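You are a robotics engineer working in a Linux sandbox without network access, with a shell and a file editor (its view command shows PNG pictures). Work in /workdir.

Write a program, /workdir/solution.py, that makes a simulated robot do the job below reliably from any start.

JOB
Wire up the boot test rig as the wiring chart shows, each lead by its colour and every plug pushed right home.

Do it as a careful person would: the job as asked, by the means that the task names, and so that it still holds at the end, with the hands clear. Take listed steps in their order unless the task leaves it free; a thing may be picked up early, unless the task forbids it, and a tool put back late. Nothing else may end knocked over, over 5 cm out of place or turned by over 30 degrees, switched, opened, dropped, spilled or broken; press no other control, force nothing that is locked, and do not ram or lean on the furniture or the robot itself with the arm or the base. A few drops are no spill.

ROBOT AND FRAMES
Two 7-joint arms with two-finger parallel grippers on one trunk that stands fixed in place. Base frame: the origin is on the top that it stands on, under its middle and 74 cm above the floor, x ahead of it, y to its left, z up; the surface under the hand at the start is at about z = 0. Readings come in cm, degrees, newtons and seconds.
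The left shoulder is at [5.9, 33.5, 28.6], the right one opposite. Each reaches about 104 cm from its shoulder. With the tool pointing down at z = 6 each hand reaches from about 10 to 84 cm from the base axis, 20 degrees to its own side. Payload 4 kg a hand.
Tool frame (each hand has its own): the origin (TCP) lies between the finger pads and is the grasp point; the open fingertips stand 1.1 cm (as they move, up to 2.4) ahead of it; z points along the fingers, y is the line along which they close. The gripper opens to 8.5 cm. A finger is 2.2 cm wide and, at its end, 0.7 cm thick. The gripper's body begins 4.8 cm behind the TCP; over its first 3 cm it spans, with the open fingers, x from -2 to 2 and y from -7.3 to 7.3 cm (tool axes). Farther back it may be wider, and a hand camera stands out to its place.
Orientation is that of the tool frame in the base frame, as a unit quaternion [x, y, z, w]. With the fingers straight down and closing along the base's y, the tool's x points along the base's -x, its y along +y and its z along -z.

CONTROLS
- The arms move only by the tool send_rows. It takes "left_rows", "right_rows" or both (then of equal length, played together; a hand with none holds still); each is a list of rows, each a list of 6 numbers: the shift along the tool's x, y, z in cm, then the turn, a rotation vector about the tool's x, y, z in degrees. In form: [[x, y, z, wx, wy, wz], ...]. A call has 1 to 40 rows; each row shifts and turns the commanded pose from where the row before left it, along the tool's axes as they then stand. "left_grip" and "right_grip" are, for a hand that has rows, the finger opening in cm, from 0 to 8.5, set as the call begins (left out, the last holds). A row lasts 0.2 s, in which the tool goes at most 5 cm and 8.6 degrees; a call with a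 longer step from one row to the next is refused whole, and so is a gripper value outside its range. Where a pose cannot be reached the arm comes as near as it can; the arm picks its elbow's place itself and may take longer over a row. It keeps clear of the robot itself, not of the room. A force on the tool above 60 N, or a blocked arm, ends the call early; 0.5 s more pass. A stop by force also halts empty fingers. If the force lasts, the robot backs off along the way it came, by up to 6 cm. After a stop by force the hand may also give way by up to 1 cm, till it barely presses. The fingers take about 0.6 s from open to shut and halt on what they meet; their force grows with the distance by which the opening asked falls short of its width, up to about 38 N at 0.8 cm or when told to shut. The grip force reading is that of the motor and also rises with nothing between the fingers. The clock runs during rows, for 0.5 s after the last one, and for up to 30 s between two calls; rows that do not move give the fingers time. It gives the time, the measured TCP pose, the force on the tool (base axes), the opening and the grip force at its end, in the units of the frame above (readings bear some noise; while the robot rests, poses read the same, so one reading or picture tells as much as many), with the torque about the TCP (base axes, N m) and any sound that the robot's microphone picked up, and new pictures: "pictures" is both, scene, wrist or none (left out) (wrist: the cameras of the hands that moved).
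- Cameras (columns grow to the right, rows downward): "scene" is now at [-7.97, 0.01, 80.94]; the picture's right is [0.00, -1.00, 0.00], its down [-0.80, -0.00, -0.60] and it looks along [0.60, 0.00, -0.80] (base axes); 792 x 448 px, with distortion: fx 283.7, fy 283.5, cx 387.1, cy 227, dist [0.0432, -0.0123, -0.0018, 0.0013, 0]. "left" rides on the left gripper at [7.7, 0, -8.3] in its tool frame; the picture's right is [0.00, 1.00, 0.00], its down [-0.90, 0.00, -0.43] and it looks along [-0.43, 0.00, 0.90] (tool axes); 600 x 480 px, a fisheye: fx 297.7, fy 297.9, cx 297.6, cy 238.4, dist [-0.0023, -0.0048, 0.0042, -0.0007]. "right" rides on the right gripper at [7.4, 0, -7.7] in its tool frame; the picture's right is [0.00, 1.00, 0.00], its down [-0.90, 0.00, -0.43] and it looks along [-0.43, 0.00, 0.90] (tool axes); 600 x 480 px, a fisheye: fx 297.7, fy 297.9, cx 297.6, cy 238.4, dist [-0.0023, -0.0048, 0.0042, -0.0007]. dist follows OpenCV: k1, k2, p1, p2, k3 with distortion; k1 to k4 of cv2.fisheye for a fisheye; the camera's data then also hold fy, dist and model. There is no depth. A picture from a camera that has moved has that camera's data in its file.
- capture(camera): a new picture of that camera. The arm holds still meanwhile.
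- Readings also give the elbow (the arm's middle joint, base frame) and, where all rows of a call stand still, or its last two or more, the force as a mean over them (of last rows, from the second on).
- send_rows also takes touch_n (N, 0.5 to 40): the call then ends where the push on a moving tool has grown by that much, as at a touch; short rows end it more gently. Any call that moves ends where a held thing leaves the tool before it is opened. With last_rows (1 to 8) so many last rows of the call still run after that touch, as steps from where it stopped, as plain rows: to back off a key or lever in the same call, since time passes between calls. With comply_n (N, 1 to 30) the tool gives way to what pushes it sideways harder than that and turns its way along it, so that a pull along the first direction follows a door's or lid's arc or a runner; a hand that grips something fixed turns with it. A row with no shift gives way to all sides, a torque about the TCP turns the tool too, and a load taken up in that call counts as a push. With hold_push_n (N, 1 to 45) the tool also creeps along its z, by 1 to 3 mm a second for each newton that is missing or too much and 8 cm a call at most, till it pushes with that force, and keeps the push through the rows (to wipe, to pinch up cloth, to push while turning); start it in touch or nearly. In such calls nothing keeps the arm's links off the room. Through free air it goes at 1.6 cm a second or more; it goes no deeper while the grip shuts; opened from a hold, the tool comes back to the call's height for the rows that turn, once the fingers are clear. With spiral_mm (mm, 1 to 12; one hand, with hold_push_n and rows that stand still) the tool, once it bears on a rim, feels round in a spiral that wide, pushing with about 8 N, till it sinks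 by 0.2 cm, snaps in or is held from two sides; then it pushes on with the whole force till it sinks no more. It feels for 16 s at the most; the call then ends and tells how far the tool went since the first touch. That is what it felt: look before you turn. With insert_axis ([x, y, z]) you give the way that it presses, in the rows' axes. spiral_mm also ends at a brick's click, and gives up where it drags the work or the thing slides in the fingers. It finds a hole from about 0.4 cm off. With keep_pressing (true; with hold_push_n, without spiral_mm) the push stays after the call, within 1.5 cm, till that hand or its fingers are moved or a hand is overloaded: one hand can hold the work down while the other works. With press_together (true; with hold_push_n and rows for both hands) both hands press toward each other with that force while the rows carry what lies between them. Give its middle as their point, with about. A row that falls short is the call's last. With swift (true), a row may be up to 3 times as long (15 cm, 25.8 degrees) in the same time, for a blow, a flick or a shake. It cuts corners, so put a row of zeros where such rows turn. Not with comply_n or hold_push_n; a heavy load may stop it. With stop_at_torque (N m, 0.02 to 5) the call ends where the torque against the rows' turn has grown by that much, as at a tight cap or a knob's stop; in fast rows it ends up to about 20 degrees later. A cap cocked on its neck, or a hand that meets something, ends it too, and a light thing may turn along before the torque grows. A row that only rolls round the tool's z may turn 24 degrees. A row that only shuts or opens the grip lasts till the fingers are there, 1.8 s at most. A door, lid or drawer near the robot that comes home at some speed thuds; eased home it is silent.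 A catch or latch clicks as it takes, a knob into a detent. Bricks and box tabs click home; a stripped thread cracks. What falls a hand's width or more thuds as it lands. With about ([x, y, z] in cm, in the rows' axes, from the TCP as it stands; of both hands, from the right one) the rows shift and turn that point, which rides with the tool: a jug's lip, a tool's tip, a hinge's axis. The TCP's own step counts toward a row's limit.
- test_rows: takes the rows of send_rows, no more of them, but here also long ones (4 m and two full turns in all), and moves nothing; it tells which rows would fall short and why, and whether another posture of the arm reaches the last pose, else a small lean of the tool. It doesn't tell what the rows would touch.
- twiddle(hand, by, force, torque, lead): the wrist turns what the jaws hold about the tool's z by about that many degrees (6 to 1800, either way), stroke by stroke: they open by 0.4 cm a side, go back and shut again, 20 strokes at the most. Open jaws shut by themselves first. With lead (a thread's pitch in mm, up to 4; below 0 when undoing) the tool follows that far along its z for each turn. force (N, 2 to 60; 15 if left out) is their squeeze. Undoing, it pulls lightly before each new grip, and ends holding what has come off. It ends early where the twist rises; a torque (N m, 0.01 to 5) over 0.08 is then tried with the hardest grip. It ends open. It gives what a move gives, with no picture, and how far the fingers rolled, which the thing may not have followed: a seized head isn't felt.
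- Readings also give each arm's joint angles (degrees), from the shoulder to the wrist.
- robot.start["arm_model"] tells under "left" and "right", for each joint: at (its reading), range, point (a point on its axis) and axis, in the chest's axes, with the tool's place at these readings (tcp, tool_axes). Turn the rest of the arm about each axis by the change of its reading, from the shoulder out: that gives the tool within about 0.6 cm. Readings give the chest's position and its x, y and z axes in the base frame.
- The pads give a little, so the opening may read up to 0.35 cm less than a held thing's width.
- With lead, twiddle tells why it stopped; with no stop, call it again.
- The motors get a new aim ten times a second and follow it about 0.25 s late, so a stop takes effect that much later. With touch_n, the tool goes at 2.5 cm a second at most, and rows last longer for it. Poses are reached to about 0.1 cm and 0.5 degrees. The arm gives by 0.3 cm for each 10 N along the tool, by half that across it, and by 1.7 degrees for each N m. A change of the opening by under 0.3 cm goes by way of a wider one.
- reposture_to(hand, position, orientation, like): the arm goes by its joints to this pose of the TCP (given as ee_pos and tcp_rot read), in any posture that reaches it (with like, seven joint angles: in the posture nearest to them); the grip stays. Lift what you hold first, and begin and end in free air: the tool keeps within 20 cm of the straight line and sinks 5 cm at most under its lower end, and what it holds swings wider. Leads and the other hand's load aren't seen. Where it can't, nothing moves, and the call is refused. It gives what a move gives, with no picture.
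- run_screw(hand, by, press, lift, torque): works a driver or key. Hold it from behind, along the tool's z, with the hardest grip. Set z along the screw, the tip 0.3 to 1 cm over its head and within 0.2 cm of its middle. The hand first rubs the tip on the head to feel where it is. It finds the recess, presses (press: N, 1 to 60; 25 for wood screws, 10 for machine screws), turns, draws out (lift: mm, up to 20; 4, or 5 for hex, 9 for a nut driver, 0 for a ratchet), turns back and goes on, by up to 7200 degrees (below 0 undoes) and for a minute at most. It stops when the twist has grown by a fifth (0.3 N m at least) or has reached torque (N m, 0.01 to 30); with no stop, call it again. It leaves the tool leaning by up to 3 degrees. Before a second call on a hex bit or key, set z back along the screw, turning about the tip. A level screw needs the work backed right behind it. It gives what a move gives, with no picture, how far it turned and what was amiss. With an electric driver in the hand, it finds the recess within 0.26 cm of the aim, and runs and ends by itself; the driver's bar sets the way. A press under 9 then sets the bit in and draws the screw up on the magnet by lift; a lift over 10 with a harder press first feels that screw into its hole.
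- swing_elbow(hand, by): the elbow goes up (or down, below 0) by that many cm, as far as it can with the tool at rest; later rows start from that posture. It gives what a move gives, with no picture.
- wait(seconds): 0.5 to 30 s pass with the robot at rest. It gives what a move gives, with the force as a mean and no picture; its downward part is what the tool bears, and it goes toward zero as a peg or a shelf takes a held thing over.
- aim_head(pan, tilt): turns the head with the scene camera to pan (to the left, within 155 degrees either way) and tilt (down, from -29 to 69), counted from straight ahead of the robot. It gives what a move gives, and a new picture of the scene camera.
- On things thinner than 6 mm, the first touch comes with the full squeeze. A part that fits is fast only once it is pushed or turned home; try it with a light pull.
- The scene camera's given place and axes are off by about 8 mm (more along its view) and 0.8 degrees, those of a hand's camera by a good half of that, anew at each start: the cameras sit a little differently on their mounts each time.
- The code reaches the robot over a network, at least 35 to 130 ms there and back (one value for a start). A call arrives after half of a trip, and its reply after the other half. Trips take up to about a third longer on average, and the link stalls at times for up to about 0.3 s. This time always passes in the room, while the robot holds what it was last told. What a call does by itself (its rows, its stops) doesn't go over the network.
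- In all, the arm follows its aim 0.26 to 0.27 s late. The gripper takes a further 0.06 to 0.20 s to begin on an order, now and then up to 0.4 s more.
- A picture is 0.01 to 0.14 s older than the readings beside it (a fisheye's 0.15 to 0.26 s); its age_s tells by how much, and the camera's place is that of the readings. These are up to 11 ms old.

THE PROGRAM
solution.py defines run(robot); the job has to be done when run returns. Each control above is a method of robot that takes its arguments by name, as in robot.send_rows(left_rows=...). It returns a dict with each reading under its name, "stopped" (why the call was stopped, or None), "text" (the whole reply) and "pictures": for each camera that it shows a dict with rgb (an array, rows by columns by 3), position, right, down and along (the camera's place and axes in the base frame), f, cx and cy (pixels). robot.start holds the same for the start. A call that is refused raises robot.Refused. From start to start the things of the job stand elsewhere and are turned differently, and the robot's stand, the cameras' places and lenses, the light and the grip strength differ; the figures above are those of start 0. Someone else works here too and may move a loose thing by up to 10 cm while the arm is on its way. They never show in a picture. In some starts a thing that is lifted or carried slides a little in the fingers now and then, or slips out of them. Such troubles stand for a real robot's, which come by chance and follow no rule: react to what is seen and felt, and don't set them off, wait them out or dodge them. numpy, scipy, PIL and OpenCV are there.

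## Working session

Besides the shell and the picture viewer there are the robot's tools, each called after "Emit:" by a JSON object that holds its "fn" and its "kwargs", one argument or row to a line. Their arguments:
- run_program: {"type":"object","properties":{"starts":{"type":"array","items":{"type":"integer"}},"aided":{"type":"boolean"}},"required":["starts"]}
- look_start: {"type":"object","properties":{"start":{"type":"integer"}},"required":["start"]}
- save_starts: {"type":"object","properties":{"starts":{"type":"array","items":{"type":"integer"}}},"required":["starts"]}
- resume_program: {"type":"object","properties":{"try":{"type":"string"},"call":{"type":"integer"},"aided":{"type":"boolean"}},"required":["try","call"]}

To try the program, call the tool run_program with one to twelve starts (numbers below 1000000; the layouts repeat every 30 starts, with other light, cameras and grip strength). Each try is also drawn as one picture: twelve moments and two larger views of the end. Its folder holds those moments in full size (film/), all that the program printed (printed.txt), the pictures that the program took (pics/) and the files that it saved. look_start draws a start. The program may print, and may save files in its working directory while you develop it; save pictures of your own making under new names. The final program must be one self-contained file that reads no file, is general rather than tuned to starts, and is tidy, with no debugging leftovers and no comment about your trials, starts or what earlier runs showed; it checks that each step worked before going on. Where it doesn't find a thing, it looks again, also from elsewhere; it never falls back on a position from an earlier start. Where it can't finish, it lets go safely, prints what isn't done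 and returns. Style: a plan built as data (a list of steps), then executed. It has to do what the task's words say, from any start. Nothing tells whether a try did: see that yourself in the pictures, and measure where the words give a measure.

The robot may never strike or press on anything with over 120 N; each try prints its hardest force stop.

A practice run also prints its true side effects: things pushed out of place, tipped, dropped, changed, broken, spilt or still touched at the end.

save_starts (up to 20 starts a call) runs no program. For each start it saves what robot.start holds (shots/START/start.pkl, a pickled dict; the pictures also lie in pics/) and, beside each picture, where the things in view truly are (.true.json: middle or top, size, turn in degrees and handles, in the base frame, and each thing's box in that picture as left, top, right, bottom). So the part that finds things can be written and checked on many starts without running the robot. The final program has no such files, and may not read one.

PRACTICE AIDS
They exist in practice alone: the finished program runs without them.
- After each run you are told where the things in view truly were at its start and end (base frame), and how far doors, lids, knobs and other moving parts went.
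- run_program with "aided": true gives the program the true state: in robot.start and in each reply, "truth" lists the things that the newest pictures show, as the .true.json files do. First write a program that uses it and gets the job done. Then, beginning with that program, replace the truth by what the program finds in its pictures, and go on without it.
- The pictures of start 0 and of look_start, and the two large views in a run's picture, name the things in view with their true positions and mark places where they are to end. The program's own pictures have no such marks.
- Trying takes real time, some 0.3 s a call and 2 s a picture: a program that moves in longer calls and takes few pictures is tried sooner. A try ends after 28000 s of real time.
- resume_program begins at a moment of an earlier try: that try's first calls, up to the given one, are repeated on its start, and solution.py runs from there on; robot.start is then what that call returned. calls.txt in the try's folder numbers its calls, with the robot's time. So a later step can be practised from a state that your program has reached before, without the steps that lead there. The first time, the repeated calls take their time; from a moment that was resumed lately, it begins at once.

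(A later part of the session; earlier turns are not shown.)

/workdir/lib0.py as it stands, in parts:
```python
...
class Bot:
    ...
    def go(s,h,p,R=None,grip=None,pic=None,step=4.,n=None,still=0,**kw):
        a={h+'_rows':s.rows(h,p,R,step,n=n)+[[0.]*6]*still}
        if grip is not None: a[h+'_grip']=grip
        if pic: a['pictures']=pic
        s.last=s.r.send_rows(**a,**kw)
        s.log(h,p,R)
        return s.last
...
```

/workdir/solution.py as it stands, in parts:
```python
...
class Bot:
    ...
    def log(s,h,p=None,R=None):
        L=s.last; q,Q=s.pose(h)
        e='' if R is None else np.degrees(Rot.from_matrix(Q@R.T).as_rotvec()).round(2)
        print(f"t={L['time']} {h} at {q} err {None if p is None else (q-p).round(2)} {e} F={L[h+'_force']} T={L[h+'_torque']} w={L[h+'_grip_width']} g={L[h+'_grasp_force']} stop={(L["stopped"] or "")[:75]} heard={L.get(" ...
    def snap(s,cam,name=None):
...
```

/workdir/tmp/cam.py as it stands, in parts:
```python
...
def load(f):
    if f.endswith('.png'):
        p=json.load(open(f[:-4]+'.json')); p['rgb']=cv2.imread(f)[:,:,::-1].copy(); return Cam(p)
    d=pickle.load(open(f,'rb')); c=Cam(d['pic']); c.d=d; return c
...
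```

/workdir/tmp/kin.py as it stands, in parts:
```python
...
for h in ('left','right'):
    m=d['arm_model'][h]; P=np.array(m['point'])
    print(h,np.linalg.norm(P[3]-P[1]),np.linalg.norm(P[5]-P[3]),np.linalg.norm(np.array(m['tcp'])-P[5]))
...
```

View /workdir/tmp/a.png

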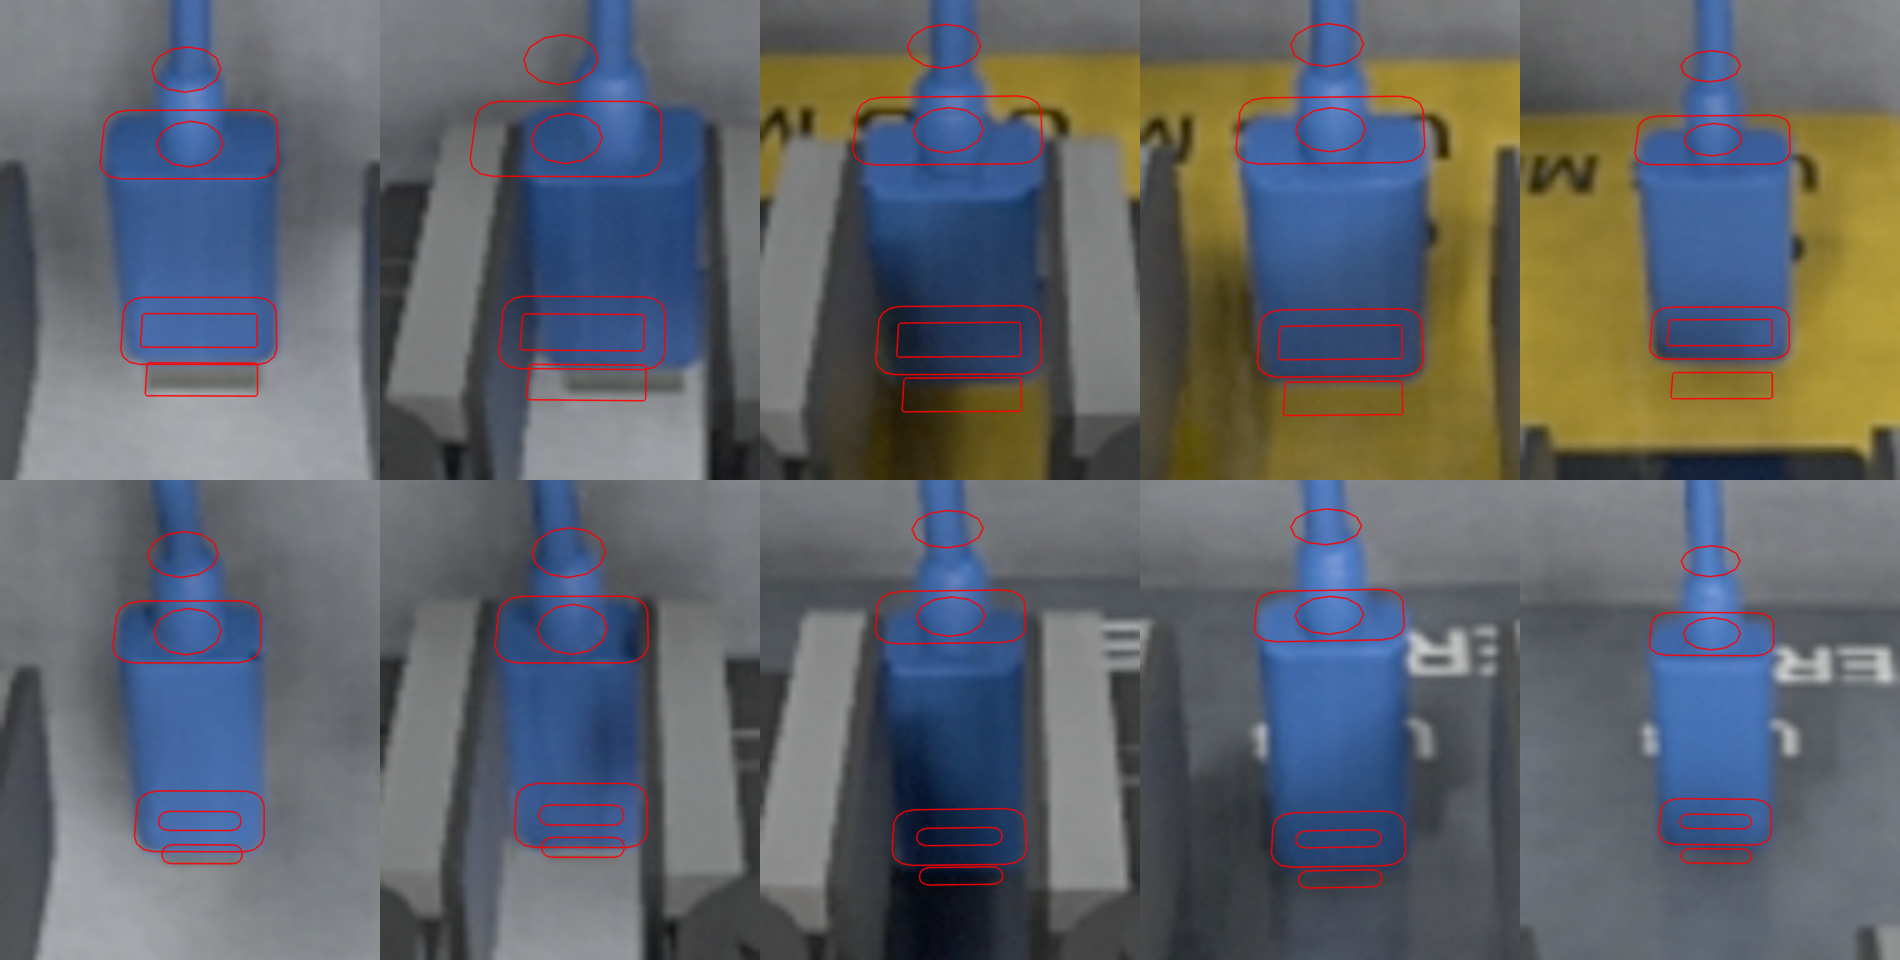

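```bash
cd /workdir; mkdir -p src; cat > src/a_model.py <<'E'
"""Wires the boot test rig as its chart shows.

The head camera finds the rig roughly. Each hand camera then pictures the sockets from several
sides, which gives the rig's exact place and the camera's true seat on its mount. Each plug is
found on the bench by its colour and shape, gripped from above, pushed into its socket until it
snaps, tugged lightly and let go. Last, all plugs are looked over and any that isn't home is redone.

Lengths are in cm, angles in degrees, forces in newtons. A pose is a place and a rotation matrix in
the base frame. A plug's own frame lies in the middle of its body's front face, x along the pin.
"""
from collections import namedtuple

import cv2
import numpy as np
from scipy.optimize import least_squares, minimize
from scipy.spatial.transform import Rotation

# ------------------------------------------------------------------------------------------------
# The equipment. The rig's frame lies on the bench under the tester's + socket, x into the boxes.

Shape = namedtuple('Shape', 'length width height corner pin')
SHAPES = {
    'banana': Shape(length=2.8, width=1.2, height=1.2, corner=0.6, pin=1.6),
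    'wide': Shape(length=2.68, width=1.6, height=0.9, corner=0.2, pin=0.9),
    'slim': Shape(length=2.65, width=1.3, height=0.8, corner=0.2, pin=0.7),
}
SLEEVE_LENGTH, SLEEVE_WIDTH, CABLE_WIDTH, LEAD_LENGTH = 0.85, 0.6, 0.4, 33.0

Box = namedtuple('Box', 'right left height depth paint')
BOXES = {
    'supply': Box(12.6, 25.2, 11.0, 10.0, (200, 195, 175)),
    'tester': Box(-9.3, 7.3, 8.0, 10.0, (75, 80, 90)),
    'meter': Box(-24.3, -14.6, 9.2, 7.0, (160, 130, 30)),
    'charger': Box(-38.0, -30.0, 8.0, 8.0, (150, 152, 145)),
}
Socket = namedtuple('Socket', 'box y kind ring')
RED_RING, BLACK_RING = (170, 45, 40), (41, 41, 44)
SOCKETS = {
    'supply -': Socket('supply', 21.4, 'banana', BLACK_RING),
    'supply +': Socket('supply', 16.6, 'banana', RED_RING),
    'tester -': Socket('tester', 4.5, 'banana', BLACK_RING),
    'tester +': Socket('tester', 0.0, 'banana', RED_RING),
    'tester USB': Socket('tester', -6.0, 'slim', None),
    'meter OUT': Socket('meter', -17.1, 'wide', None),
    'meter IN': Socket('meter', -21.9, 'slim', None),
    'charger 5V': Socket('charger', -34.0, 'wide', None),
}
SOCKET_HEIGHT = 5.0

# The wiring chart: each lead's colour and the sockets that it joins, the left one first.
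CHART = {
    'black': ('supply -', 'tester -'),
    'red': ('supply +', 'tester +'),
    'blue': ('tester USB', 'meter OUT'),
    'white': ('meter IN', 'charger 5V'),
}

AHEAD, LEFT, UP = np.eye(3)


class Setback(Exception):
    """A step didn't work out."""


# ------------------------------------------------------------------------------------------------
# Poses and cameras

class Pose:
    def __init__(self, place=(0, 0, 0), turn=None):
        self.place = np.array(place, float)
        self.turn = np.eye(3) if turn is None else np.array(turn, float)

    def __matmul__(self, other):
        return Pose(self.apply(other.place), self.turn @ other.turn)

    def apply(self, points):
        return np.asarray(points, float) @ self.turn.T + self.place

    def inverse(self):
        return Pose(-self.turn.T @ self.place, self.turn.T)

    def shifted(self, by):
        return Pose(self.place + by, self.turn)

    def toward(self, other, part):
        swing = Rotation.from_matrix(self.turn.T @ other.turn).as_rotvec()
        return Pose(self.place + part * (other.place - self.place),
                    self.turn @ Rotation.from_rotvec(part * swing).as_matrix())

    def distance(self, other):
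        return float(np.linalg.norm(self.place - other.place))

    def angle(self, other):
        return float(np.degrees(Rotation.from_matrix(self.turn.T @ other.turn).magnitude()))

    @property
    def yaw(self):
        return float(np.degrees(np.arctan2(self.turn[1, 0], self.turn[0, 0])))


def turned(yaw=0.0, rise=0.0, roll=0.0):
    """The rotation that turns x to the left by yaw, lifts it by rise and rolls about it."""
    return Rotation.from_euler('ZYX', [yaw, -rise, roll], degrees=True).as_matrix()


def fingers_down(yaw=0.0, lean=0.0, roll=0.0):
    """A tool orientation: fingers down, their tips ahead of the wrist by the angle lean."""
    return turned(yaw, lean, roll) @ np.diag([-1.0, 1.0, -1.0])


def nudge(values):
    """The pose for three shifts and a rotation vector."""
    return Pose(values[:3], Rotation.from_rotvec(values[3:], degrees=True).as_matrix())


class View:
    """A picture with its camera; mount is the camera's true pose relative to the stated one."""

    def __init__(self, picture, mount=None):
        self.picture = picture
        self.rgb = picture['rgb']
        axes = np.array([picture['right'], picture['down'], picture['along']], float).T
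        self.stated = Pose(picture['position'], Rotation.from_matrix(axes).as_matrix())
        self.camera = self.stated @ (mount or Pose())
        self.focal = np.array([picture['f'], picture.get('fy', picture['f'])], float)
        self.middle = np.array([picture['cx'], picture['cy']], float)
        self.dist = np.array(picture['dist'], float)
        self.fisheye = picture['model'] == 'fisheye'

    def project(self, points, camera=None):
        x, y, z = np.moveaxis((camera or self.camera).inverse().apply(points), -1, 0)
        k = self.dist
        if self.fisheye:
            radius = np.hypot(x, y) + 1e-9
            t = np.minimum(np.arctan2(radius, z), 1.5)
            t2 = t * t
            gain = t * (1 + t2 * (k[0] + t2 * (k[1] + t2 * (k[2] + t2 * k[3])))) / radius
            flat = x * gain, y * gain
        else:
            x, y = x / np.maximum(z, 1e-3), y / np.maximum(z, 1e-3)
            r2 = np.minimum(x * x + y * y, 3.0)
            gain = 1 + r2 * (k[0] + r2 * (k[1] + r2 * k[4]))
            flat = (x * gain + 2 * k[2] * x * y + k[3] * (r2 + 2 * x * x),
                    y * gain + 2 * k[3] * x * y + k[2] * (r2 + 2 * y * y))
        return np.stack(flat, -1) * self.focal + self.middle

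    def shows(self, pixels, margin=0):
        """Which pixels lie in the picture, and for a fisheye within its lit circle."""
        rows, columns = self.rgb.shape[:2]
        inside = np.all((pixels >= margin) & (pixels <= [columns - 1 - margin, rows - 1 - margin]), -1)
        if self.fisheye:
            inside &= np.linalg.norm(pixels - self.middle, axis=-1) < 1.06 * self.focal[0] - margin
        return inside

    def sample(self, pixels, image=None):
        pixels = pixels.astype(np.float32)
        image = self.rgb if image is None else image
        return cv2.remap(image, pixels[..., 0], pixels[..., 1], cv2.INTER_LINEAR).astype(np.float32)


def grid(corner, across, down, columns, rows):
    return (np.asarray(corner, float) + np.arange(columns)[None, :, None] * across
            + np.arange(rows)[:, None, None] * down)


E
cat > tmp/t7.py <<'E'
import pickle,sys
exec(open('src/a_model.py').read())
# top views of the rig at box-top heights
sys.path.insert(0,'tmp')
v=np.array([0.52,-0.09,-0.24,-0.12,0.29,0.06])
V=View(pickle.load(open('shots/0/start.pkl','rb'))['pictures']['left'],nudge(v))
V2=View(pickle.load(open('runs/004_start0/snap_001_left.pkl','rb'))['pic'],nudge(v))
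V3=View(pickle.load(open('shots/0/start.pkl','rb'))['pictures']['right'],nudge(np.array([-0.74,-0.18,-1.81,-0.47,0.31,-0.29])))
k=25;T=[]
for W,z in ((V,11),(V2,11),(V,8.3),(V3,9.1),(V3,8)):
    im=W.sample(W.project(grid([44.96+13,.5+28,z],-LEFT/k,-AHEAD/k,70*k,14*k)))[:,:,::-1].astype(np.uint8).copy()
    for y in range(-42,28): cv2.line(im,((28-y)*k,13*k-3),((28-y)*k,13*k+(4 if y%5 else 14)),(0,0,255),1)
    for y in range(-40,28,10):
        for x in range(13): cv2.line(im,((28-y)*k,(13-x)*k),((28-y)*k+(4 if x%5 else 12),(13-x)*k),(0,0,255),1)
    T.append(im)
cv2.imwrite('tmp/a.png',np.vstack(T))
E
python3 tmp/t7.py
```

```text
(no output)
```

View /workdir/tmp/a.png

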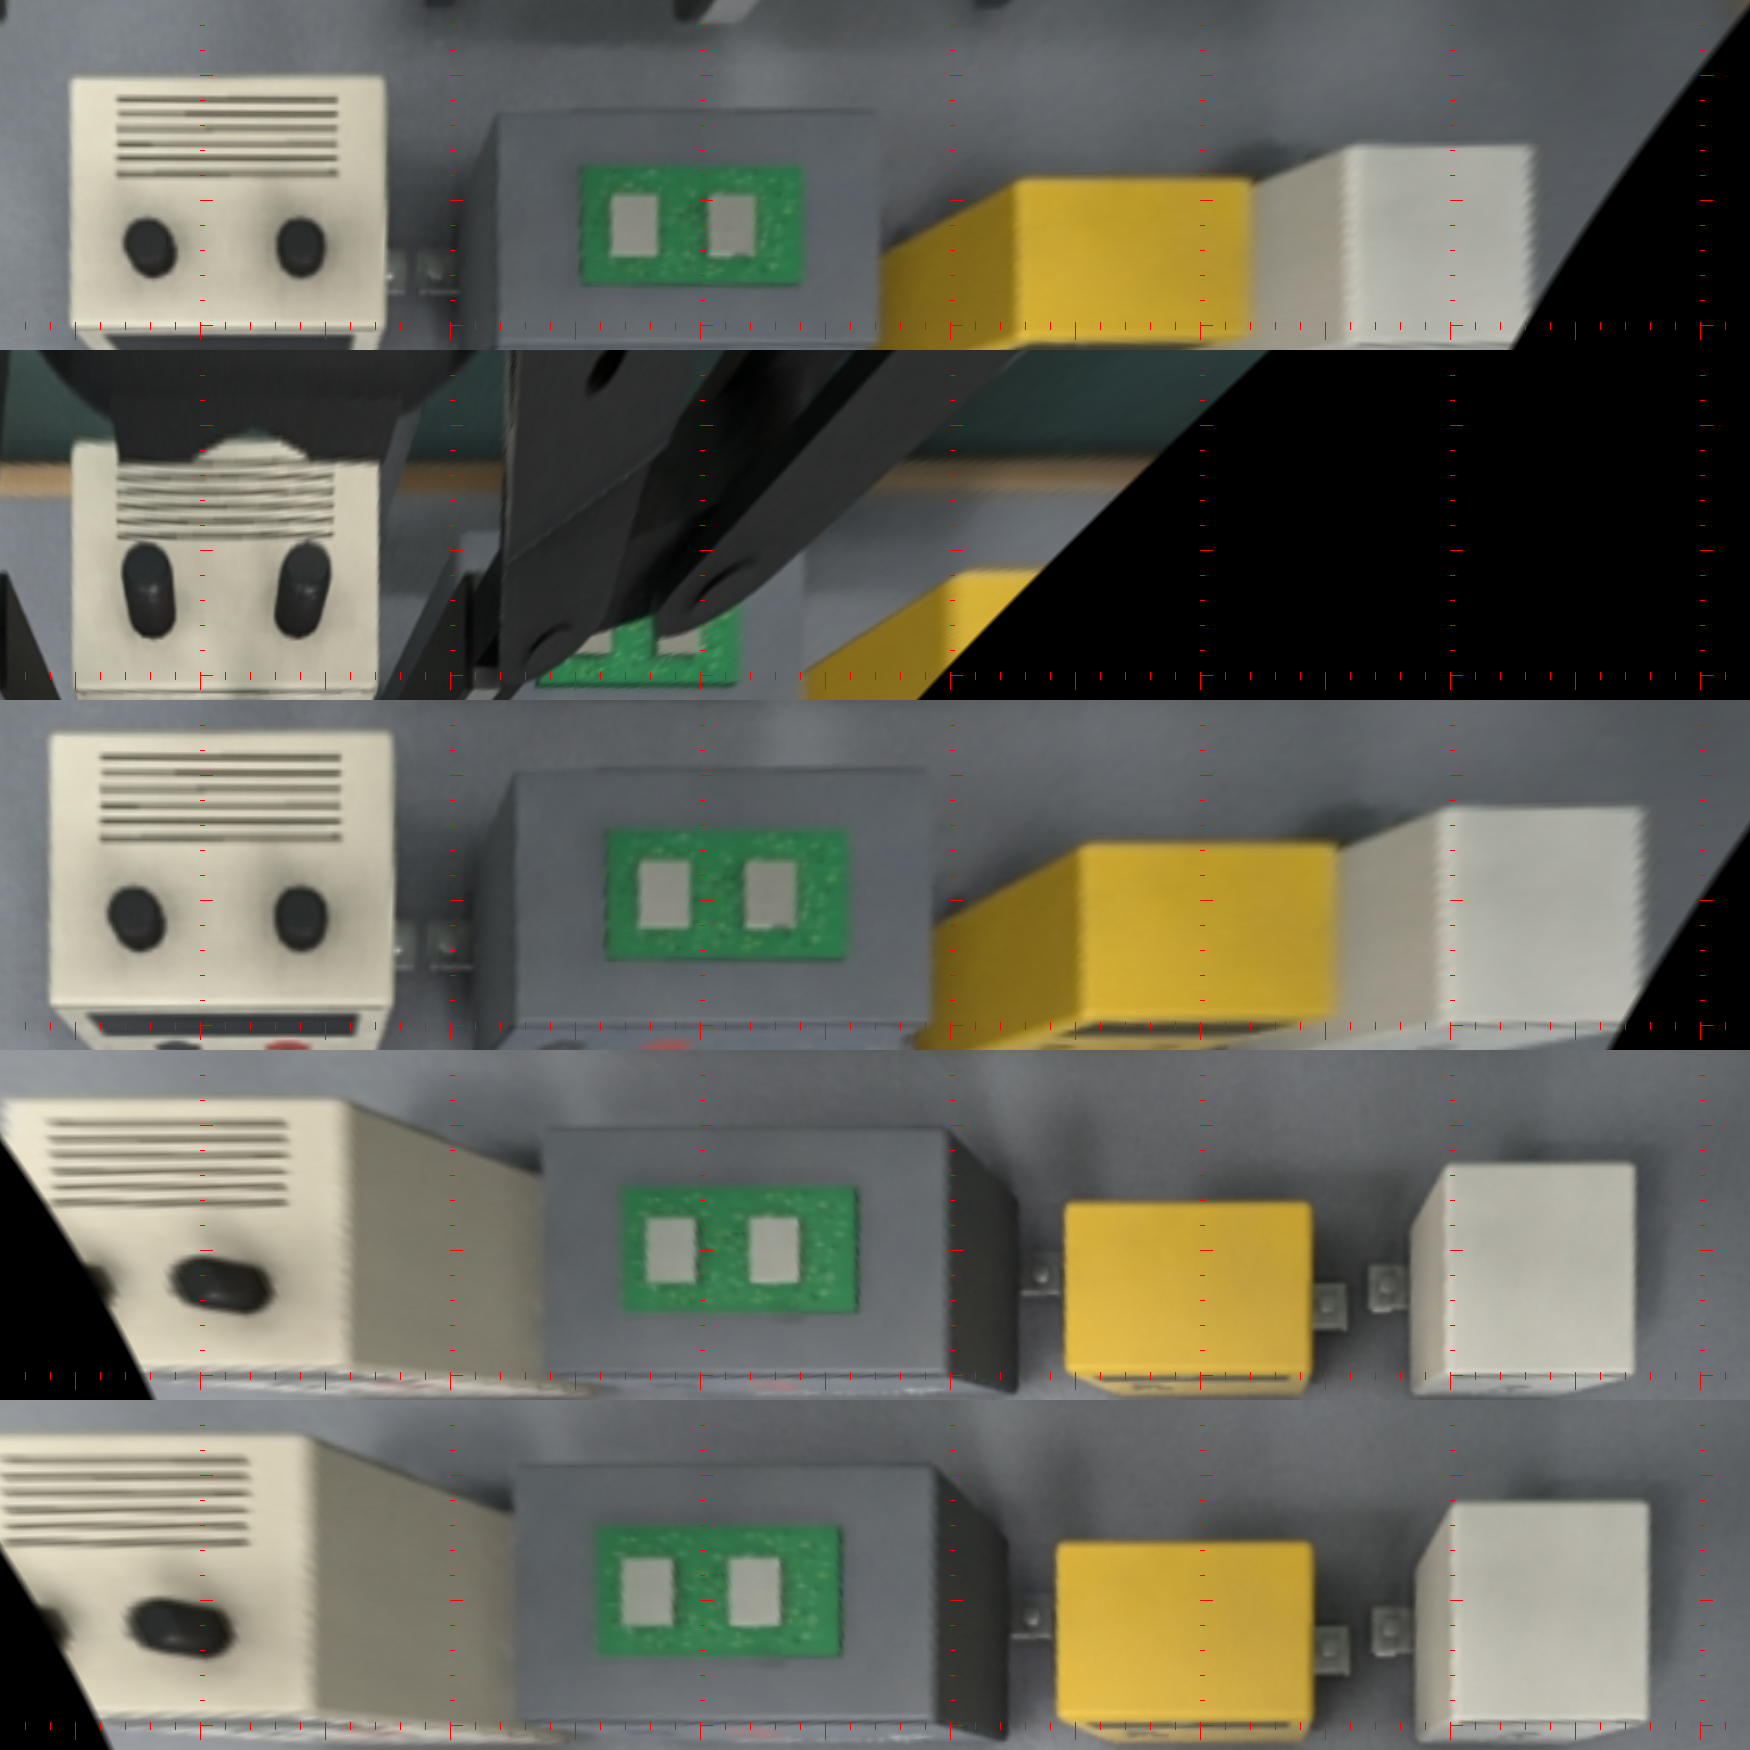

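```bash
cd /workdir; sed -i "s/Box(12.6, 25.2, 11.0, 10.0/Box(12.6, 25.2, 10.9, 10.0/; s/Box(-38.0, -30.0, 8.0, 8.0/Box(-37.8, -30.0, 8.0, 8.8/" src/a_model.py
cat > src/b_rig.py <<'E'
# ------------------------------------------------------------------------------------------------
# Finding the rig

def rough_rig(view):
    """The rig's pose to a cm or two, by the tester's green board and the meter's yellow top."""
    step, far, left = 0.25, 75.0, 40.0
    marks = [  # height, colour test, extent in x and in y
        (8.3, lambda r, g, b: g - np.maximum(r, b) > 0.18 * g + 3, (2.6, 7.7), (-5.8, 3.7)),
        (9.1, lambda r, g, b: np.minimum(r, g) - b > 0.35 * g + 3, (0.0, 7.0), (-24.3, -14.6)),
    ]
    spots = grid((11, 7, 0), -LEFT * step, -AHEAD * step, 140, 52)
    scores = []
    for height, test, xs, ys in marks:
        pixels = view.project(grid((far, left, height), -LEFT * step, -AHEAD * step, 400, 240))
        found = test(*np.moveaxis(view.sample(pixels), -1, 0)).astype(np.float32)
        outside = np.maximum.reduce([xs[0] - spots[..., 0], spots[..., 0] - xs[1],
                                     ys[0] - spots[..., 1], spots[..., 1] - ys[1]])
        rim = (outside > 0) & (outside < 2) & (spots[..., 0] > xs[0])
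        kernel = (outside <= 0) / np.sum(outside <= 0) - 0.5 * rim / rim.sum()
        scores.append(cv2.matchTemplate(found, kernel.astype(np.float32), cv2.TM_CCORR))
    row, column = np.unravel_index(np.argmax(sum(scores)), scores[0].shape)
    if min(score[row, column] for score in scores) < 0.3:
        return None
    return Pose((far - 11 - row * step, left - 7 - column * step, 0))


def socket_spot(name):
    return np.array([0, SOCKETS[name].y, SOCKET_HEIGHT])


def socket_template(name, step):
    """A socket as seen square on: a dark hole in a metal rim, on a ring or the box's paint."""
    socket = SOCKETS[name]
    half = np.round(np.array([1.2, 1.2] if socket.ring else [0.64, 1.0]) / step).astype(int)
    z, y = np.mgrid[-half[0]:half[0] + 1, -half[1]:half[1] + 1] * step
    if socket.ring:
        outside = np.hypot(y, z) - 0.24
        layers = [(0.76, socket.ring)]
    else:
        width, height = (0.63, 0.26) if socket.kind == 'wide' else (0.46, 0.16)
        outside = np.maximum(abs(y) - width, abs(z) - height)
        layers = []
    image = np.zeros(y.shape + (3,)) + BOXES[socket.box].paint
    for reach, paint in layers + [(0.08, (120, 120, 120)), (0.0, (30, 30, 35))]:
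        cover = np.clip(0.5 - (outside - reach) / step, 0, 1)[..., None]
        image += cover * (paint - image)
    return cv2.GaussianBlur(image.astype(np.float32), (0, 0), 0.05 / step)


def socket_scores(view, rig, name, step, reach):
    """How well a socket matches at each shift across the rig's face, up to reach either way."""
    template = socket_template(name, step)
    rows, columns = np.array(template.shape[:2]) + 2 * round(reach / step)
    corner = socket_spot(name) + step * (LEFT * (columns - 1) + UP * (rows - 1)) / 2
    patch = view.sample(view.project(rig.apply(grid(corner, -LEFT * step, -UP * step, columns, rows))))
    return cv2.matchTemplate(patch, template, cv2.TM_CCOEFF_NORMED)


def peak(scores, step):
    """The best score and its shift across the face, finer than a step; no score at the map's edge."""
    row, column = np.unravel_index(np.argmax(scores), scores.shape)
    middle = len(scores) // 2
    if max(abs(row - middle), abs(column - middle)) >= middle:
        return 0.0, np.zeros(3)
    shift = np.zeros(3)
    for axis, index, (a, b, c) in ((UP, row, scores[row - 1:row + 2, column]),
                                   (LEFT, column, scores[row, column - 1:column + 2])):
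        shift -= axis * step * (index - middle + 0.5 * (a - c) / min(a - 2 * b + c, -1e-6))
    return float(scores[row, column]), shift


def sockets_in(view, rig):
    spots = {name: rig.apply(socket_spot(name)) for name in SOCKETS}
    sight = {name: spot - view.camera.place for name, spot in spots.items()}
    return [name for name in SOCKETS if view.shows(view.project(spots[name]), 12)
            and sight[name] @ rig.turn[:, 0] > 0.45 * np.linalg.norm(sight[name])]


def line_up(view, rig):
    """The rig, shifted to where its row of sockets best fits this one picture."""
    names = sockets_in(view, rig)
    best, pose = 0.0, rig
    for depth in np.arange(-3.6, 3.7, 0.6) if names else ():
        trial = rig @ Pose(depth * AHEAD)
        maps = [socket_scores(view, trial, name, 0.1, 4.0) for name in names]
        score, shift = peak(sum(cv2.GaussianBlur(np.maximum(m, 0) ** 3, (0, 0), 1.5) for m in maps), 0.1)
        if score > best:
            best, pose = score, trial @ Pose(shift)
    return pose


def sight_sockets(view, rig, reach):
    """The pixels of the sockets that show clearly near where they are expected."""
    found = {}
    for name in sockets_in(view, rig):
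        score, shift = peak(socket_scores(view, rig, name, 0.04, reach), 0.04)
        if score > 0.8:
            found[name] = view.project(rig.apply(socket_spot(name) + shift))
    return found


def adjust(sightings, rough):
    """Fits the rig's pose and the hand cameras' mounts to sightings (side, view, {socket: pixel}).

    Returns them with the number of sightings that agree, per side.
    """
    spread = np.array([3, 3, 0.1, 0.01, 0.01, 2] + [1, 1, 1, 0.7, 0.7, 0.7] * 2)

    def unpack(values):
        return rough @ nudge(values[:6]), {'left': nudge(values[6:12]), 'right': nudge(values[12:])}

    def misses(values):
        rig, mounts = unpack(values)
        return [(side, view.project(rig.apply([socket_spot(name) for name in found]), view.stated @ mounts[side])
                 - list(found.values())) for side, view, found in sightings if found]

    def residuals(values):
        return np.concatenate([miss.ravel() / 0.3 for _, miss in misses(values)] + [values / spread])

    values = np.zeros(18)
    for loss, scale in (('soft_l1', 3.0), ('cauchy', 2.0)):
        values = least_squares(residuals, values, loss=loss, f_scale=scale).x
    agreeing = {'left': 0, 'right': 0}
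    for side, miss in misses(values):
        agreeing[side] += int(np.sum(np.linalg.norm(miss, axis=1) < 1.0))
    return *unpack(values), agreeing


def calibrate(pictures, rough):
    """The rig's pose and the cameras' mounts from pictures (side, picture) of the sockets."""
    views = [(side, View(picture)) for side, picture in pictures]
    rig, mounts, _ = adjust([(side, view, sight_sockets(view, line_up(view, rough), 0.6))
                             for side, view in views], rough)
    views = [(side, View(picture, mounts[side])) for side, picture in pictures]
    return adjust([(side, view, sight_sockets(view, rig, 0.4)) for side, view in views], rough)


E
cat > tmp/t8.py <<'E'
import pickle,sys,glob,time
exec(open('src/a_model.py').read()+open('src/b_rig.py').read())
np.set_printoptions(suppress=True,precision=2)
R=[]
for s in range(30):
    r=rough_rig(View(pickle.load(open(f'shots/{s}/start.pkl','rb'))['pictures']['scene']))
    R.append(None if r is None else r.place[:2].tolist())
print(list(enumerate(R)))
F=sorted(glob.glob('runs/005_start0/snap*.pkl'))[:26]
for idx in (range(26),(0,3,6,10,12,14,17,19,24)):
    t=time.time()
    rig,m,n=calibrate([('left' if i<14 else 'right',pickle.load(open(F[i],'rb'))['pic']) for i in idx],Pose((46.5,-1,0)))
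    print(rig.place,rig.yaw,n,time.time()-t)
    for k in m: print(m[k].place,Rotation.from_matrix(m[k].turn).as_rotvec(degrees=True))
E
python3 tmp/t8.py
```

```text
[(0, [45.75, 0.5]), (1, [45.5, 1.0]), (2, [34.5, -3.5]), (3, [44.75, 1.5]), (4, [45.25, 1.5]), (5, [47.25, 0.25]), (6, [40.0, -5.75]), (7, [39.75, -4.0]), (8, [40.75, -3.5]), (9, [40.25, 5.25]), (10, [36.0, 11.0]), (11, [45.5, -4.25]), (12, [47.5, 1.0]), (13, [47.0, 4.75]), (14, [43.5, 6.5]), (15, [41.0, -8.75]), (16, [47.75, -5.75]), (17, [33.75, 1.5]), (18, [45.75, 0.5]), (19, [40.0, -4.25]), (20, [44.75, 1.5]), (21, [46.75, 1.0]), (22, [42.75, 0.75]), (23, [39.75, 6.5]), (24, [46.5, 1.5]), (25, [47.0, -3.25]), (26, [36.5, -5.5]), (27, [39.25, 1.5]), (28, [39.0, -4.5]), (29, [45.0, 5.75])]
[44.97  0.54  0.04] -0.04472308112506827 {'left': 53, 'right': 47} 7.305987358093262
[ 0.55 -0.05 -0.25] [-0.1   0.32  0.08]
[-0.7  -0.16 -1.83] [-0.51  0.3  -0.28]
[44.92  0.53  0.05] -0.02433312647557437 {'left': 17, 'right': 11} 2.4467947483062744
[ 0.54 -0.09 -0.28] [-0.17  0.33  0.1 ]
[-0.67 -0.15 -1.88] [-0.38  0.25 -0.26]
```

```bash
cd /workdir; cat > src/d_hand.py <<'E'
# ------------------------------------------------------------------------------------------------
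# The hands

TIP = 2.36  # from the TCP to the tips of nearly shut fingers
PAD_HALF_WIDTH, FINGER_THICKNESS = 1.1, 0.75
STILL = [0.0] * 6


def hand_parts(opening):
    """The hand's convex parts, each as its corners in the tool frame."""
    def part(*levels):
        return np.array([(side * x, y, z) for x, ys, z in levels for y in ys for side in (-1, 1)])

    inner = opening / 2
    finger = [
        part((1.15, (inner, inner + 0.8), TIP), (1.15, (inner, inner + 1.3), -1.2)),
        part((1.4, (inner, inner + 2.4), -1.0), (1.4, (2.0, 6.6), -5.0), (1.4, (2.0, 7.0), -7.0)),
        part((2.0, (inner, inner + 1.8), -1.8), (2.0, (0.4, 2.4), -6.0)),
    ]
    return finger + [corners * (1, -1, 1) for corners in finger] + [
        part((2.0, (-4.0, 4.0), -4.8), (3.0, (-7.3, 7.3), -7.8), (4.5, (-4.5, 4.5), -12.0))]


def hand_points(opening):
    """Points all over the hand and its camera, in the tool frame."""
    camera = np.array([(x, y, z) for x in (5.0, 10.5) for y in (-2.5, 2.5) for z in (-6.5, -12.0)])
    parts = np.linspace(0, 1, 5)[:, None, None, None]
    return np.concatenate([(parts * corners[:, None] + (1 - parts) * corners[None]).reshape(-1, 3)
                           for corners in hand_parts(opening) + [camera]])


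class Hand:
    """One arm; readings is the newest reply, shared by both."""

    def __init__(self, robot, side, readings):
        self.robot, self.side, self.readings = robot, side, readings
        self.outward = 1.0 if side == 'left' else -1.0
        self.mount = None
        model = robot.start['arm_model'][side]
        chest = Pose(readings['chest position'], np.transpose(readings['chest axes']))
        self.shoulder = chest.apply(model['point'][1])
        self.wrist = -UP * np.linalg.norm(np.subtract(model['tcp'], model['point'][5]))

    def read(self, name):
        return self.readings[f'{self.side}_{name}']

    @property
    def pose(self):
        return Pose(self.read('ee_pos'), Rotation.from_quat(self.read('tcp_rot')).as_matrix())

    @property
    def rest(self):
        return Pose((40, 32 * self.outward, 50), fingers_down())

    def slack(self, *poses):
        """How far the wrist keeps from the limits of its reach on the way through these poses."""
        wrists = np.array([pose.apply(self.wrist) for pose in poses + poses[-1:]])
        spans = np.linalg.norm(np.linspace(wrists[:-1], wrists[1:], 6) - self.shoulder, axis=-1)
        return min(spans.min() - 25.0, 72.3 - spans.max())

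    def rows(self, poses, pace):
        rows, start = [], self.pose
        for pose in poses:
            count = int(np.ceil(max(start.distance(pose) / pace, start.angle(pose) / 7.0, 0.5)))
            way = [start.toward(pose, i / count) for i in range(count + 1)]
            for before, after in zip(way, way[1:]):
                step = before.inverse() @ after
                rows.append([*step.place.tolist(), *Rotation.from_matrix(step.turn).as_rotvec(degrees=True).tolist()])
            start = pose
        return rows

    def send(self, rows, grip=None, **options):
        options[f'{self.side}_rows'] = rows
        if grip is not None:
            options[f'{self.side}_grip'] = float(grip)
        reply = self.robot.send_rows(**options)
        self.readings.update(reply)
        return reply

    def move(self, *poses, pace=4.0, grip=None):
        """Goes through the poses in free air."""
        rows = self.rows(poses, pace)
        for first in range(0, len(rows), 40):
            stopped = self.send(rows[first:first + 40], grip)['stopped']
            if stopped:
                raise Setback(f'the {self.side} arm was {stopped}')
        if self.pose.distance(poses[-1]) > 1.5 or self.pose.angle(poses[-1]) > 4:
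            raise Setback(f'the {self.side} arm fell short of its aim')

    def settle(self, pose, within):
        """Takes out what a move left of the way to a pose."""
        for _ in range(3):
            if self.pose.distance(pose) > within:
                self.move(self.pose.toward(pose, 0.8))

    def feel(self, by, force, pace):
        """Shifts the tool until the push on it has grown by force; tells whether it did."""
        return bool(self.send(self.rows([self.pose.shifted(by)], pace)[:40], touch_n=force)['stopped'])

    def grip(self, opening):
        self.send([STILL], opening)
        return self.read('grip_width')

    def picture(self):
        return self.send([STILL], pictures='wrist')['pictures'][self.side]

    def look(self):
        return View(self.picture(), self.mount)


E
cat > src/e_job.py <<'E'
# ------------------------------------------------------------------------------------------------
# The job

Plug = namedtuple('Plug', 'colour kind pose score')
Grasp = namedtuple('Grasp', 'hand lean cost')
GRIP_BEHIND = 1.75
CARRY_HEIGHT = 7.5


def tool_on_plug(kind, lean, above_bench=0.12):
    """The tool's pose in the frame of a plug that it takes from the bench."""
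    turn = fingers_down(lean=lean)
    lowest = above_bench + PAD_HALF_WIDTH * abs(np.sin(np.radians(lean))) - SHAPES[kind].height / 2
    along = TIP + lowest / np.cos(np.radians(lean))
    return Pose(-GRIP_BEHIND * AHEAD - along * turn[:, 2], turn)


class Job:
    def __init__(self, robot):
        self.robot = robot
        readings = dict(robot.start)
        self.hands = [Hand(robot, side, readings) for side in ('left', 'right')]
        self.working = None
        self.rig = None
        self.seated = {}

    def park(self, hand):
        here = hand.pose
        hand.move(here.shifted(UP * max(0.0, 18 - here.place[2])), hand.rest, pace=4.8)

    def take_turn(self, hand):
        if self.working not in (None, hand):
            self.park(self.working)
        self.working = hand
        return hand

    def make_room(self):
        for hand in sorted(self.hands, key=lambda hand: -hand.outward * hand.pose.place[1]):
            self.park(hand)

    def survey(self):
        for pan, tilt in ((0, 58), (0, 48), (-15, 62), (15, 62)):
            rough = rough_rig(View(self.robot.aim_head(pan=pan, tilt=tilt)['pictures']['scene']))
            if rough:
                break
        pictures = []
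        for hand in self.hands:
            self.take_turn(hand)
            for across, yaw, lean, roll in ((0, 0, 25, 0), (-3, -22, 12, -15), (-6, 22, 25, 10), (-12, 0, 8, 18), (-20, 0, 25, -10)):
                pose = Pose((rough.place[0] - 5, across * hand.outward, 13), fingers_down(yaw * hand.outward, lean, roll * hand.outward))
                print('slack', hand.slack(hand.pose, pose))
                hand.move(pose, grip=3.0)
                pictures.append((hand.side, hand.picture()))
        self.rig, mounts, agreeing = calibrate(pictures, rough)
        print('RIG', rough.place, self.rig.place, self.rig.yaw, agreeing, [m.place for m in mounts.values()])
        for hand in self.hands:
            hand.mount = mounts[hand.side]

    def seat(self, name):
        return self.rig @ Pose(socket_spot(name))

    def clearance(self, pose, opening):
        points = (self.rig.inverse() @ pose).apply(hand_points(opening))
        blocks = [((0, b.right, 0), (b.depth, b.left, b.height)) for b in BOXES.values()]
        return min(np.linalg.norm(np.maximum(np.maximum(low - points, points - high), 0), axis=1).min() for low, high in blocks)

    def grasp_for(self, plug, name):
        options = []
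        opening = SHAPES[plug.kind].width + 1.2
        for lean in (12, 16, 8, 20, 4, 0, 25):
            tool = tool_on_plug(plug.kind, lean)
            pick, seat = plug.pose @ tool, self.seat(name) @ tool
            clear = self.clearance(pick, opening), self.clearance(seat, opening)
            if min(clear) < 0.3:
                continue
            for hand in self.hands:
                slack = hand.slack(pick, pick.shifted(UP * 7), seat.shifted(UP * 2.5 - AHEAD * 2), seat.shifted(-AHEAD * 2), seat)
                if slack > 0:
                    options.append(Grasp(hand, lean, abs(lean - 12) / 4 + max(0, 2 - slack) + (hand is not self.working)))
        return min(options, key=lambda grasp: grasp.cost, default=None)

    def overview(self, y):
        hand = self.working
        pose = Pose((self.rig.place[0] - 10, np.clip(y * hand.outward, -28, 32) * hand.outward, 20), fingers_down())
        hand.move(pose, grip=3.0)
        return hand.look()

    def connect(self, plug, name):
        grasp = self.grasp_for(plug, name)
        print('CONNECT', plug.colour, plug.kind, name, plug.pose.place, round(plug.pose.yaw), grasp and (grasp.hand.side, grasp.lean, round(grasp.cost, 1)))
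        if grasp is None:
            return
        hand = self.take_turn(grasp.hand)
        shape = SHAPES[plug.kind]
        opening = shape.width + 1.2
        tool = tool_on_plug(plug.kind, grasp.lean)
        pick = plug.pose @ tool
        hand.move(pick.shifted(UP * 13), pick.shifted(UP * 6), grip=opening)
        view = hand.look()
        plug = self.truth(view, plug.colour, near=plug.pose.place)[0]
        pick = plug.pose @ tool
        hand.move(pick.shifted(UP * 5), pick.shifted(UP * 1.0), pace=2.0)
        hand.settle(pick.shifted(UP * 1.0), 0.25)
        hand.feel(-UP * 1.6, 3, 0.2)
        print('touch at', hand.pose.place - pick.place)
        hand.move(hand.pose.shifted(UP * 0.12))
        width = hand.grip(0)
        if abs(width - shape.width) > 0.15:
            print('BAD WIDTH', width)
            hand.look()
            hand.grip(opening)
            hand.move(pick.shifted(UP * 13))
            return
        held = hand.pose.inverse() @ plug.pose
        held = Pose(held.place * (1, 0, 1), tool.turn.T)
        self.note(hand.look(), plug, hand, held)
        ready = self.seat(name).shifted(-AHEAD * (shape.pin + 0.4)) @ held.inverse()
        above = ready.shifted(UP * (CARRY_HEIGHT - SOCKET_HEIGHT) - AHEAD * 0.6)
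        hand.move(hand.pose.shifted(UP * (CARRY_HEIGHT - 0.5)), above, pace=2.0)
        self.note(hand.look(), plug, hand, held)
        hand.move(ready, pace=1.5)
        hand.settle(ready, 0.12)
        self.note(hand.look(), plug, hand, held)
        reply = hand.send([STILL] * 2, hold_push_n=25, spiral_mm=5, insert_axis=(hand.pose.turn.T @ AHEAD).tolist())
        gap = (self.seat(name).inverse() @ hand.pose @ held).place
        print('PUSH', reply.get('heard'), gap, reply['stopped'], reply['time'])
        self.note(hand.look(), plug, hand, held)
        held_fast = hand.feel(-AHEAD * 0.5, 3, 0.05)
        print('tug', held_fast, (self.seat(name).inverse() @ hand.pose @ held).place)
        hand.grip(opening)
        hand.move(hand.pose.shifted(UP * 4 - AHEAD * 0.8), hand.pose.shifted(UP * 9 - AHEAD * 3), pace=2.0)
        self.seated[name] = plug.colour


E
cat > src/dev_truth.py <<'E'
import pickle
np.set_printoptions(suppress=True, precision=2)
FRONT = {'banana': 1.0, 'wide': 1.33, 'slim': 1.43}
COUNT = [0]
_send = Hand.send
def send(self, rows, grip=None, **options):
    reply = _send(self, rows, grip, **options)
    if options.get('pictures'):
        COUNT[0] += 1
        p = reply['pictures'][self.side]
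        p['truth'] = reply.get('truth'); p['n'] = COUNT[0]
        pickle.dump(dict(pic=p, side=self.side, tool=(self.pose.place, self.pose.turn), width=self.read('grip_width'), time=reply['time'],
                         mount=self.mount and (self.mount.place, self.mount.turn), rig=JOB.rig and (JOB.rig.place, JOB.rig.turn), seated=dict(JOB.seated)), open(f'snap_{COUNT[0]:03d}.pkl', 'wb'))
    if abs(self.read('elbow')[1]) > 47: print('ELBOW', self.side, self.read('elbow'))
    return reply
Hand.send = send
def true_plugs(truth, colour=None):
    out = []
    for t in truth:
        w = t['name'].split()
        if w[-1] == 'plug' and colour in (None, w[0]):
            turn = turned(t['yaw'] + 90)
            out.append(Plug(w[0], w[1], Pose(np.array(t['centre']) + turn[:, 0] * FRONT[w[1]], turn), t))
    return out
def truth(self, view, colour, near):
    return sorted(true_plugs(view.picture['truth'], colour), key=lambda p: np.linalg.norm(p.pose.place - near))
Job.truth = truth
def note(self, view, plug, hand, held):
    est = hand.pose @ held
    t = self.truth(view, plug.colour, est.place)[0]
    print('   in hand', view.picture['n'], 'true-est', t.pose.place - est.place, round(t.pose.yaw - est.yaw), t.score['tilt'], 'w', hand.read('grip_width'))
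Job.note = note
def run(robot):
    global JOB
    JOB = job = Job(robot)
    job.make_room()
    job.survey()
    hand = job.working
    r = robot.test_rows(**{hand.side + '_rows': hand.rows([Pose((30, 0, 5), fingers_down(170, 10))], 4)}); print(r)
    r = robot.test_rows(**{hand.side + '_rows': hand.rows([Pose((30, 0, 5), fingers_down(10, 10))], 4)}); print(r)
    job.overview(job.rig.place[1] + 14)
    for colour in ('white', 'blue', 'red', 'black'):
        for k in range(2):
            names = [n for n in CHART[colour] if n not in job.seated]
            try:
                view = job.overview(job.rig.place[1] + np.mean([SOCKETS[n].y for n in CHART[colour]]))
                plugs = [p for p in true_plugs(view.picture['truth'], colour) if p.pose.place[2] < 3]
                print('SEEN', view.picture['n'], [(p.score['centre'], p.score['yaw'] + 90, p.score['tilt'], p.score['foot_top_z']) for p in plugs])
                plugs.sort(key=lambda p: -p.pose.place[1])
                if colour in ('red', 'black'):
                    pairs = list(zip(plugs, names))
                else:
                    pairs = [(p, n) for p in plugs for n in names if SOCKETS[n].kind == p.kind]
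                if pairs:
                    job.connect(*min(pairs, key=lambda pn: pn[0].pose.distance(job.seat(pn[1])) + 100 * (job.grasp_for(*pn) is None)))
            except Setback as e:
                print('SETBACK', e)
                job.working.grip(3); job.working.move(job.working.pose.shifted(UP * 10))
    job.overview(job.rig.place[1] + 10)
    job.overview(job.rig.place[1] - 20)
    job.park(job.working)
E
cat src/a_model.py src/b_rig.py src/d_hand.py src/e_job.py src/dev_truth.py > solution.py; python3 - <<'E'
exec(open('/workdir/solution.py').read())
class J(Job):
    def __init__(s): s.rig=Pose((45,0,0))
j=J()
for n in SOCKETS:
    k=SOCKETS[n].kind
    print(n,[round(j.clearance(j.seat(n)@tool_on_plug(k,l),SHAPES[k].width+1.2),2) for l in (-4,0,4,8,12,16,20,25)])
print(tool_on_plug('wide',12).place, len(hand_points(3)))
E
```

```text
supply - [np.float64(0.0), np.float64(0.0), np.float64(0.02), np.float64(0.3), np.float64(0.57), np.float64(0.59), np.float64(0.63), np.float64(0.7)]
supply + [np.float64(0.0), np.float64(0.0), np.float64(0.02), np.float64(0.3), np.float64(0.57), np.float64(0.59), np.float64(0.63), np.float64(0.7)]
tester - [np.float64(0.15), np.float64(0.35), np.float64(0.56), np.float64(0.57), np.float64(0.57), np.float64(0.59), np.float64(0.63), np.float64(0.7)]
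tester + [np.float64(0.15), np.float64(0.35), np.float64(0.56), np.float64(0.57), np.float64(0.57), np.float64(0.59), np.float64(0.63), np.float64(0.7)]
tester USB [np.float64(0.14), np.float64(0.36), np.float64(0.59), np.float64(0.59), np.float64(0.61), np.float64(0.65), np.float64(0.7), np.float64(0.79)]
meter OUT [np.float64(0.0), np.float64(0.0), np.float64(0.03), np.float64(0.32), np.float64(0.6), np.float64(0.64), np.float64(0.69), np.float64(0.77)]
meter IN [np.float64(0.0), np.float64(0.0), np.float64(0.03), np.float64(0.34), np.float64(0.61), np.float64(0.65), np.float64(0.7), np.float64(0.79)]
charger 5V [np.float64(0.14), np.float64(0.35), np.float64(0.59), np.float64(0.59), np.float64(0.6), np.float64(0.64), np.float64(0.69), np.float64(0.77)]
[-2.22 -0.    2.21] 3760
```

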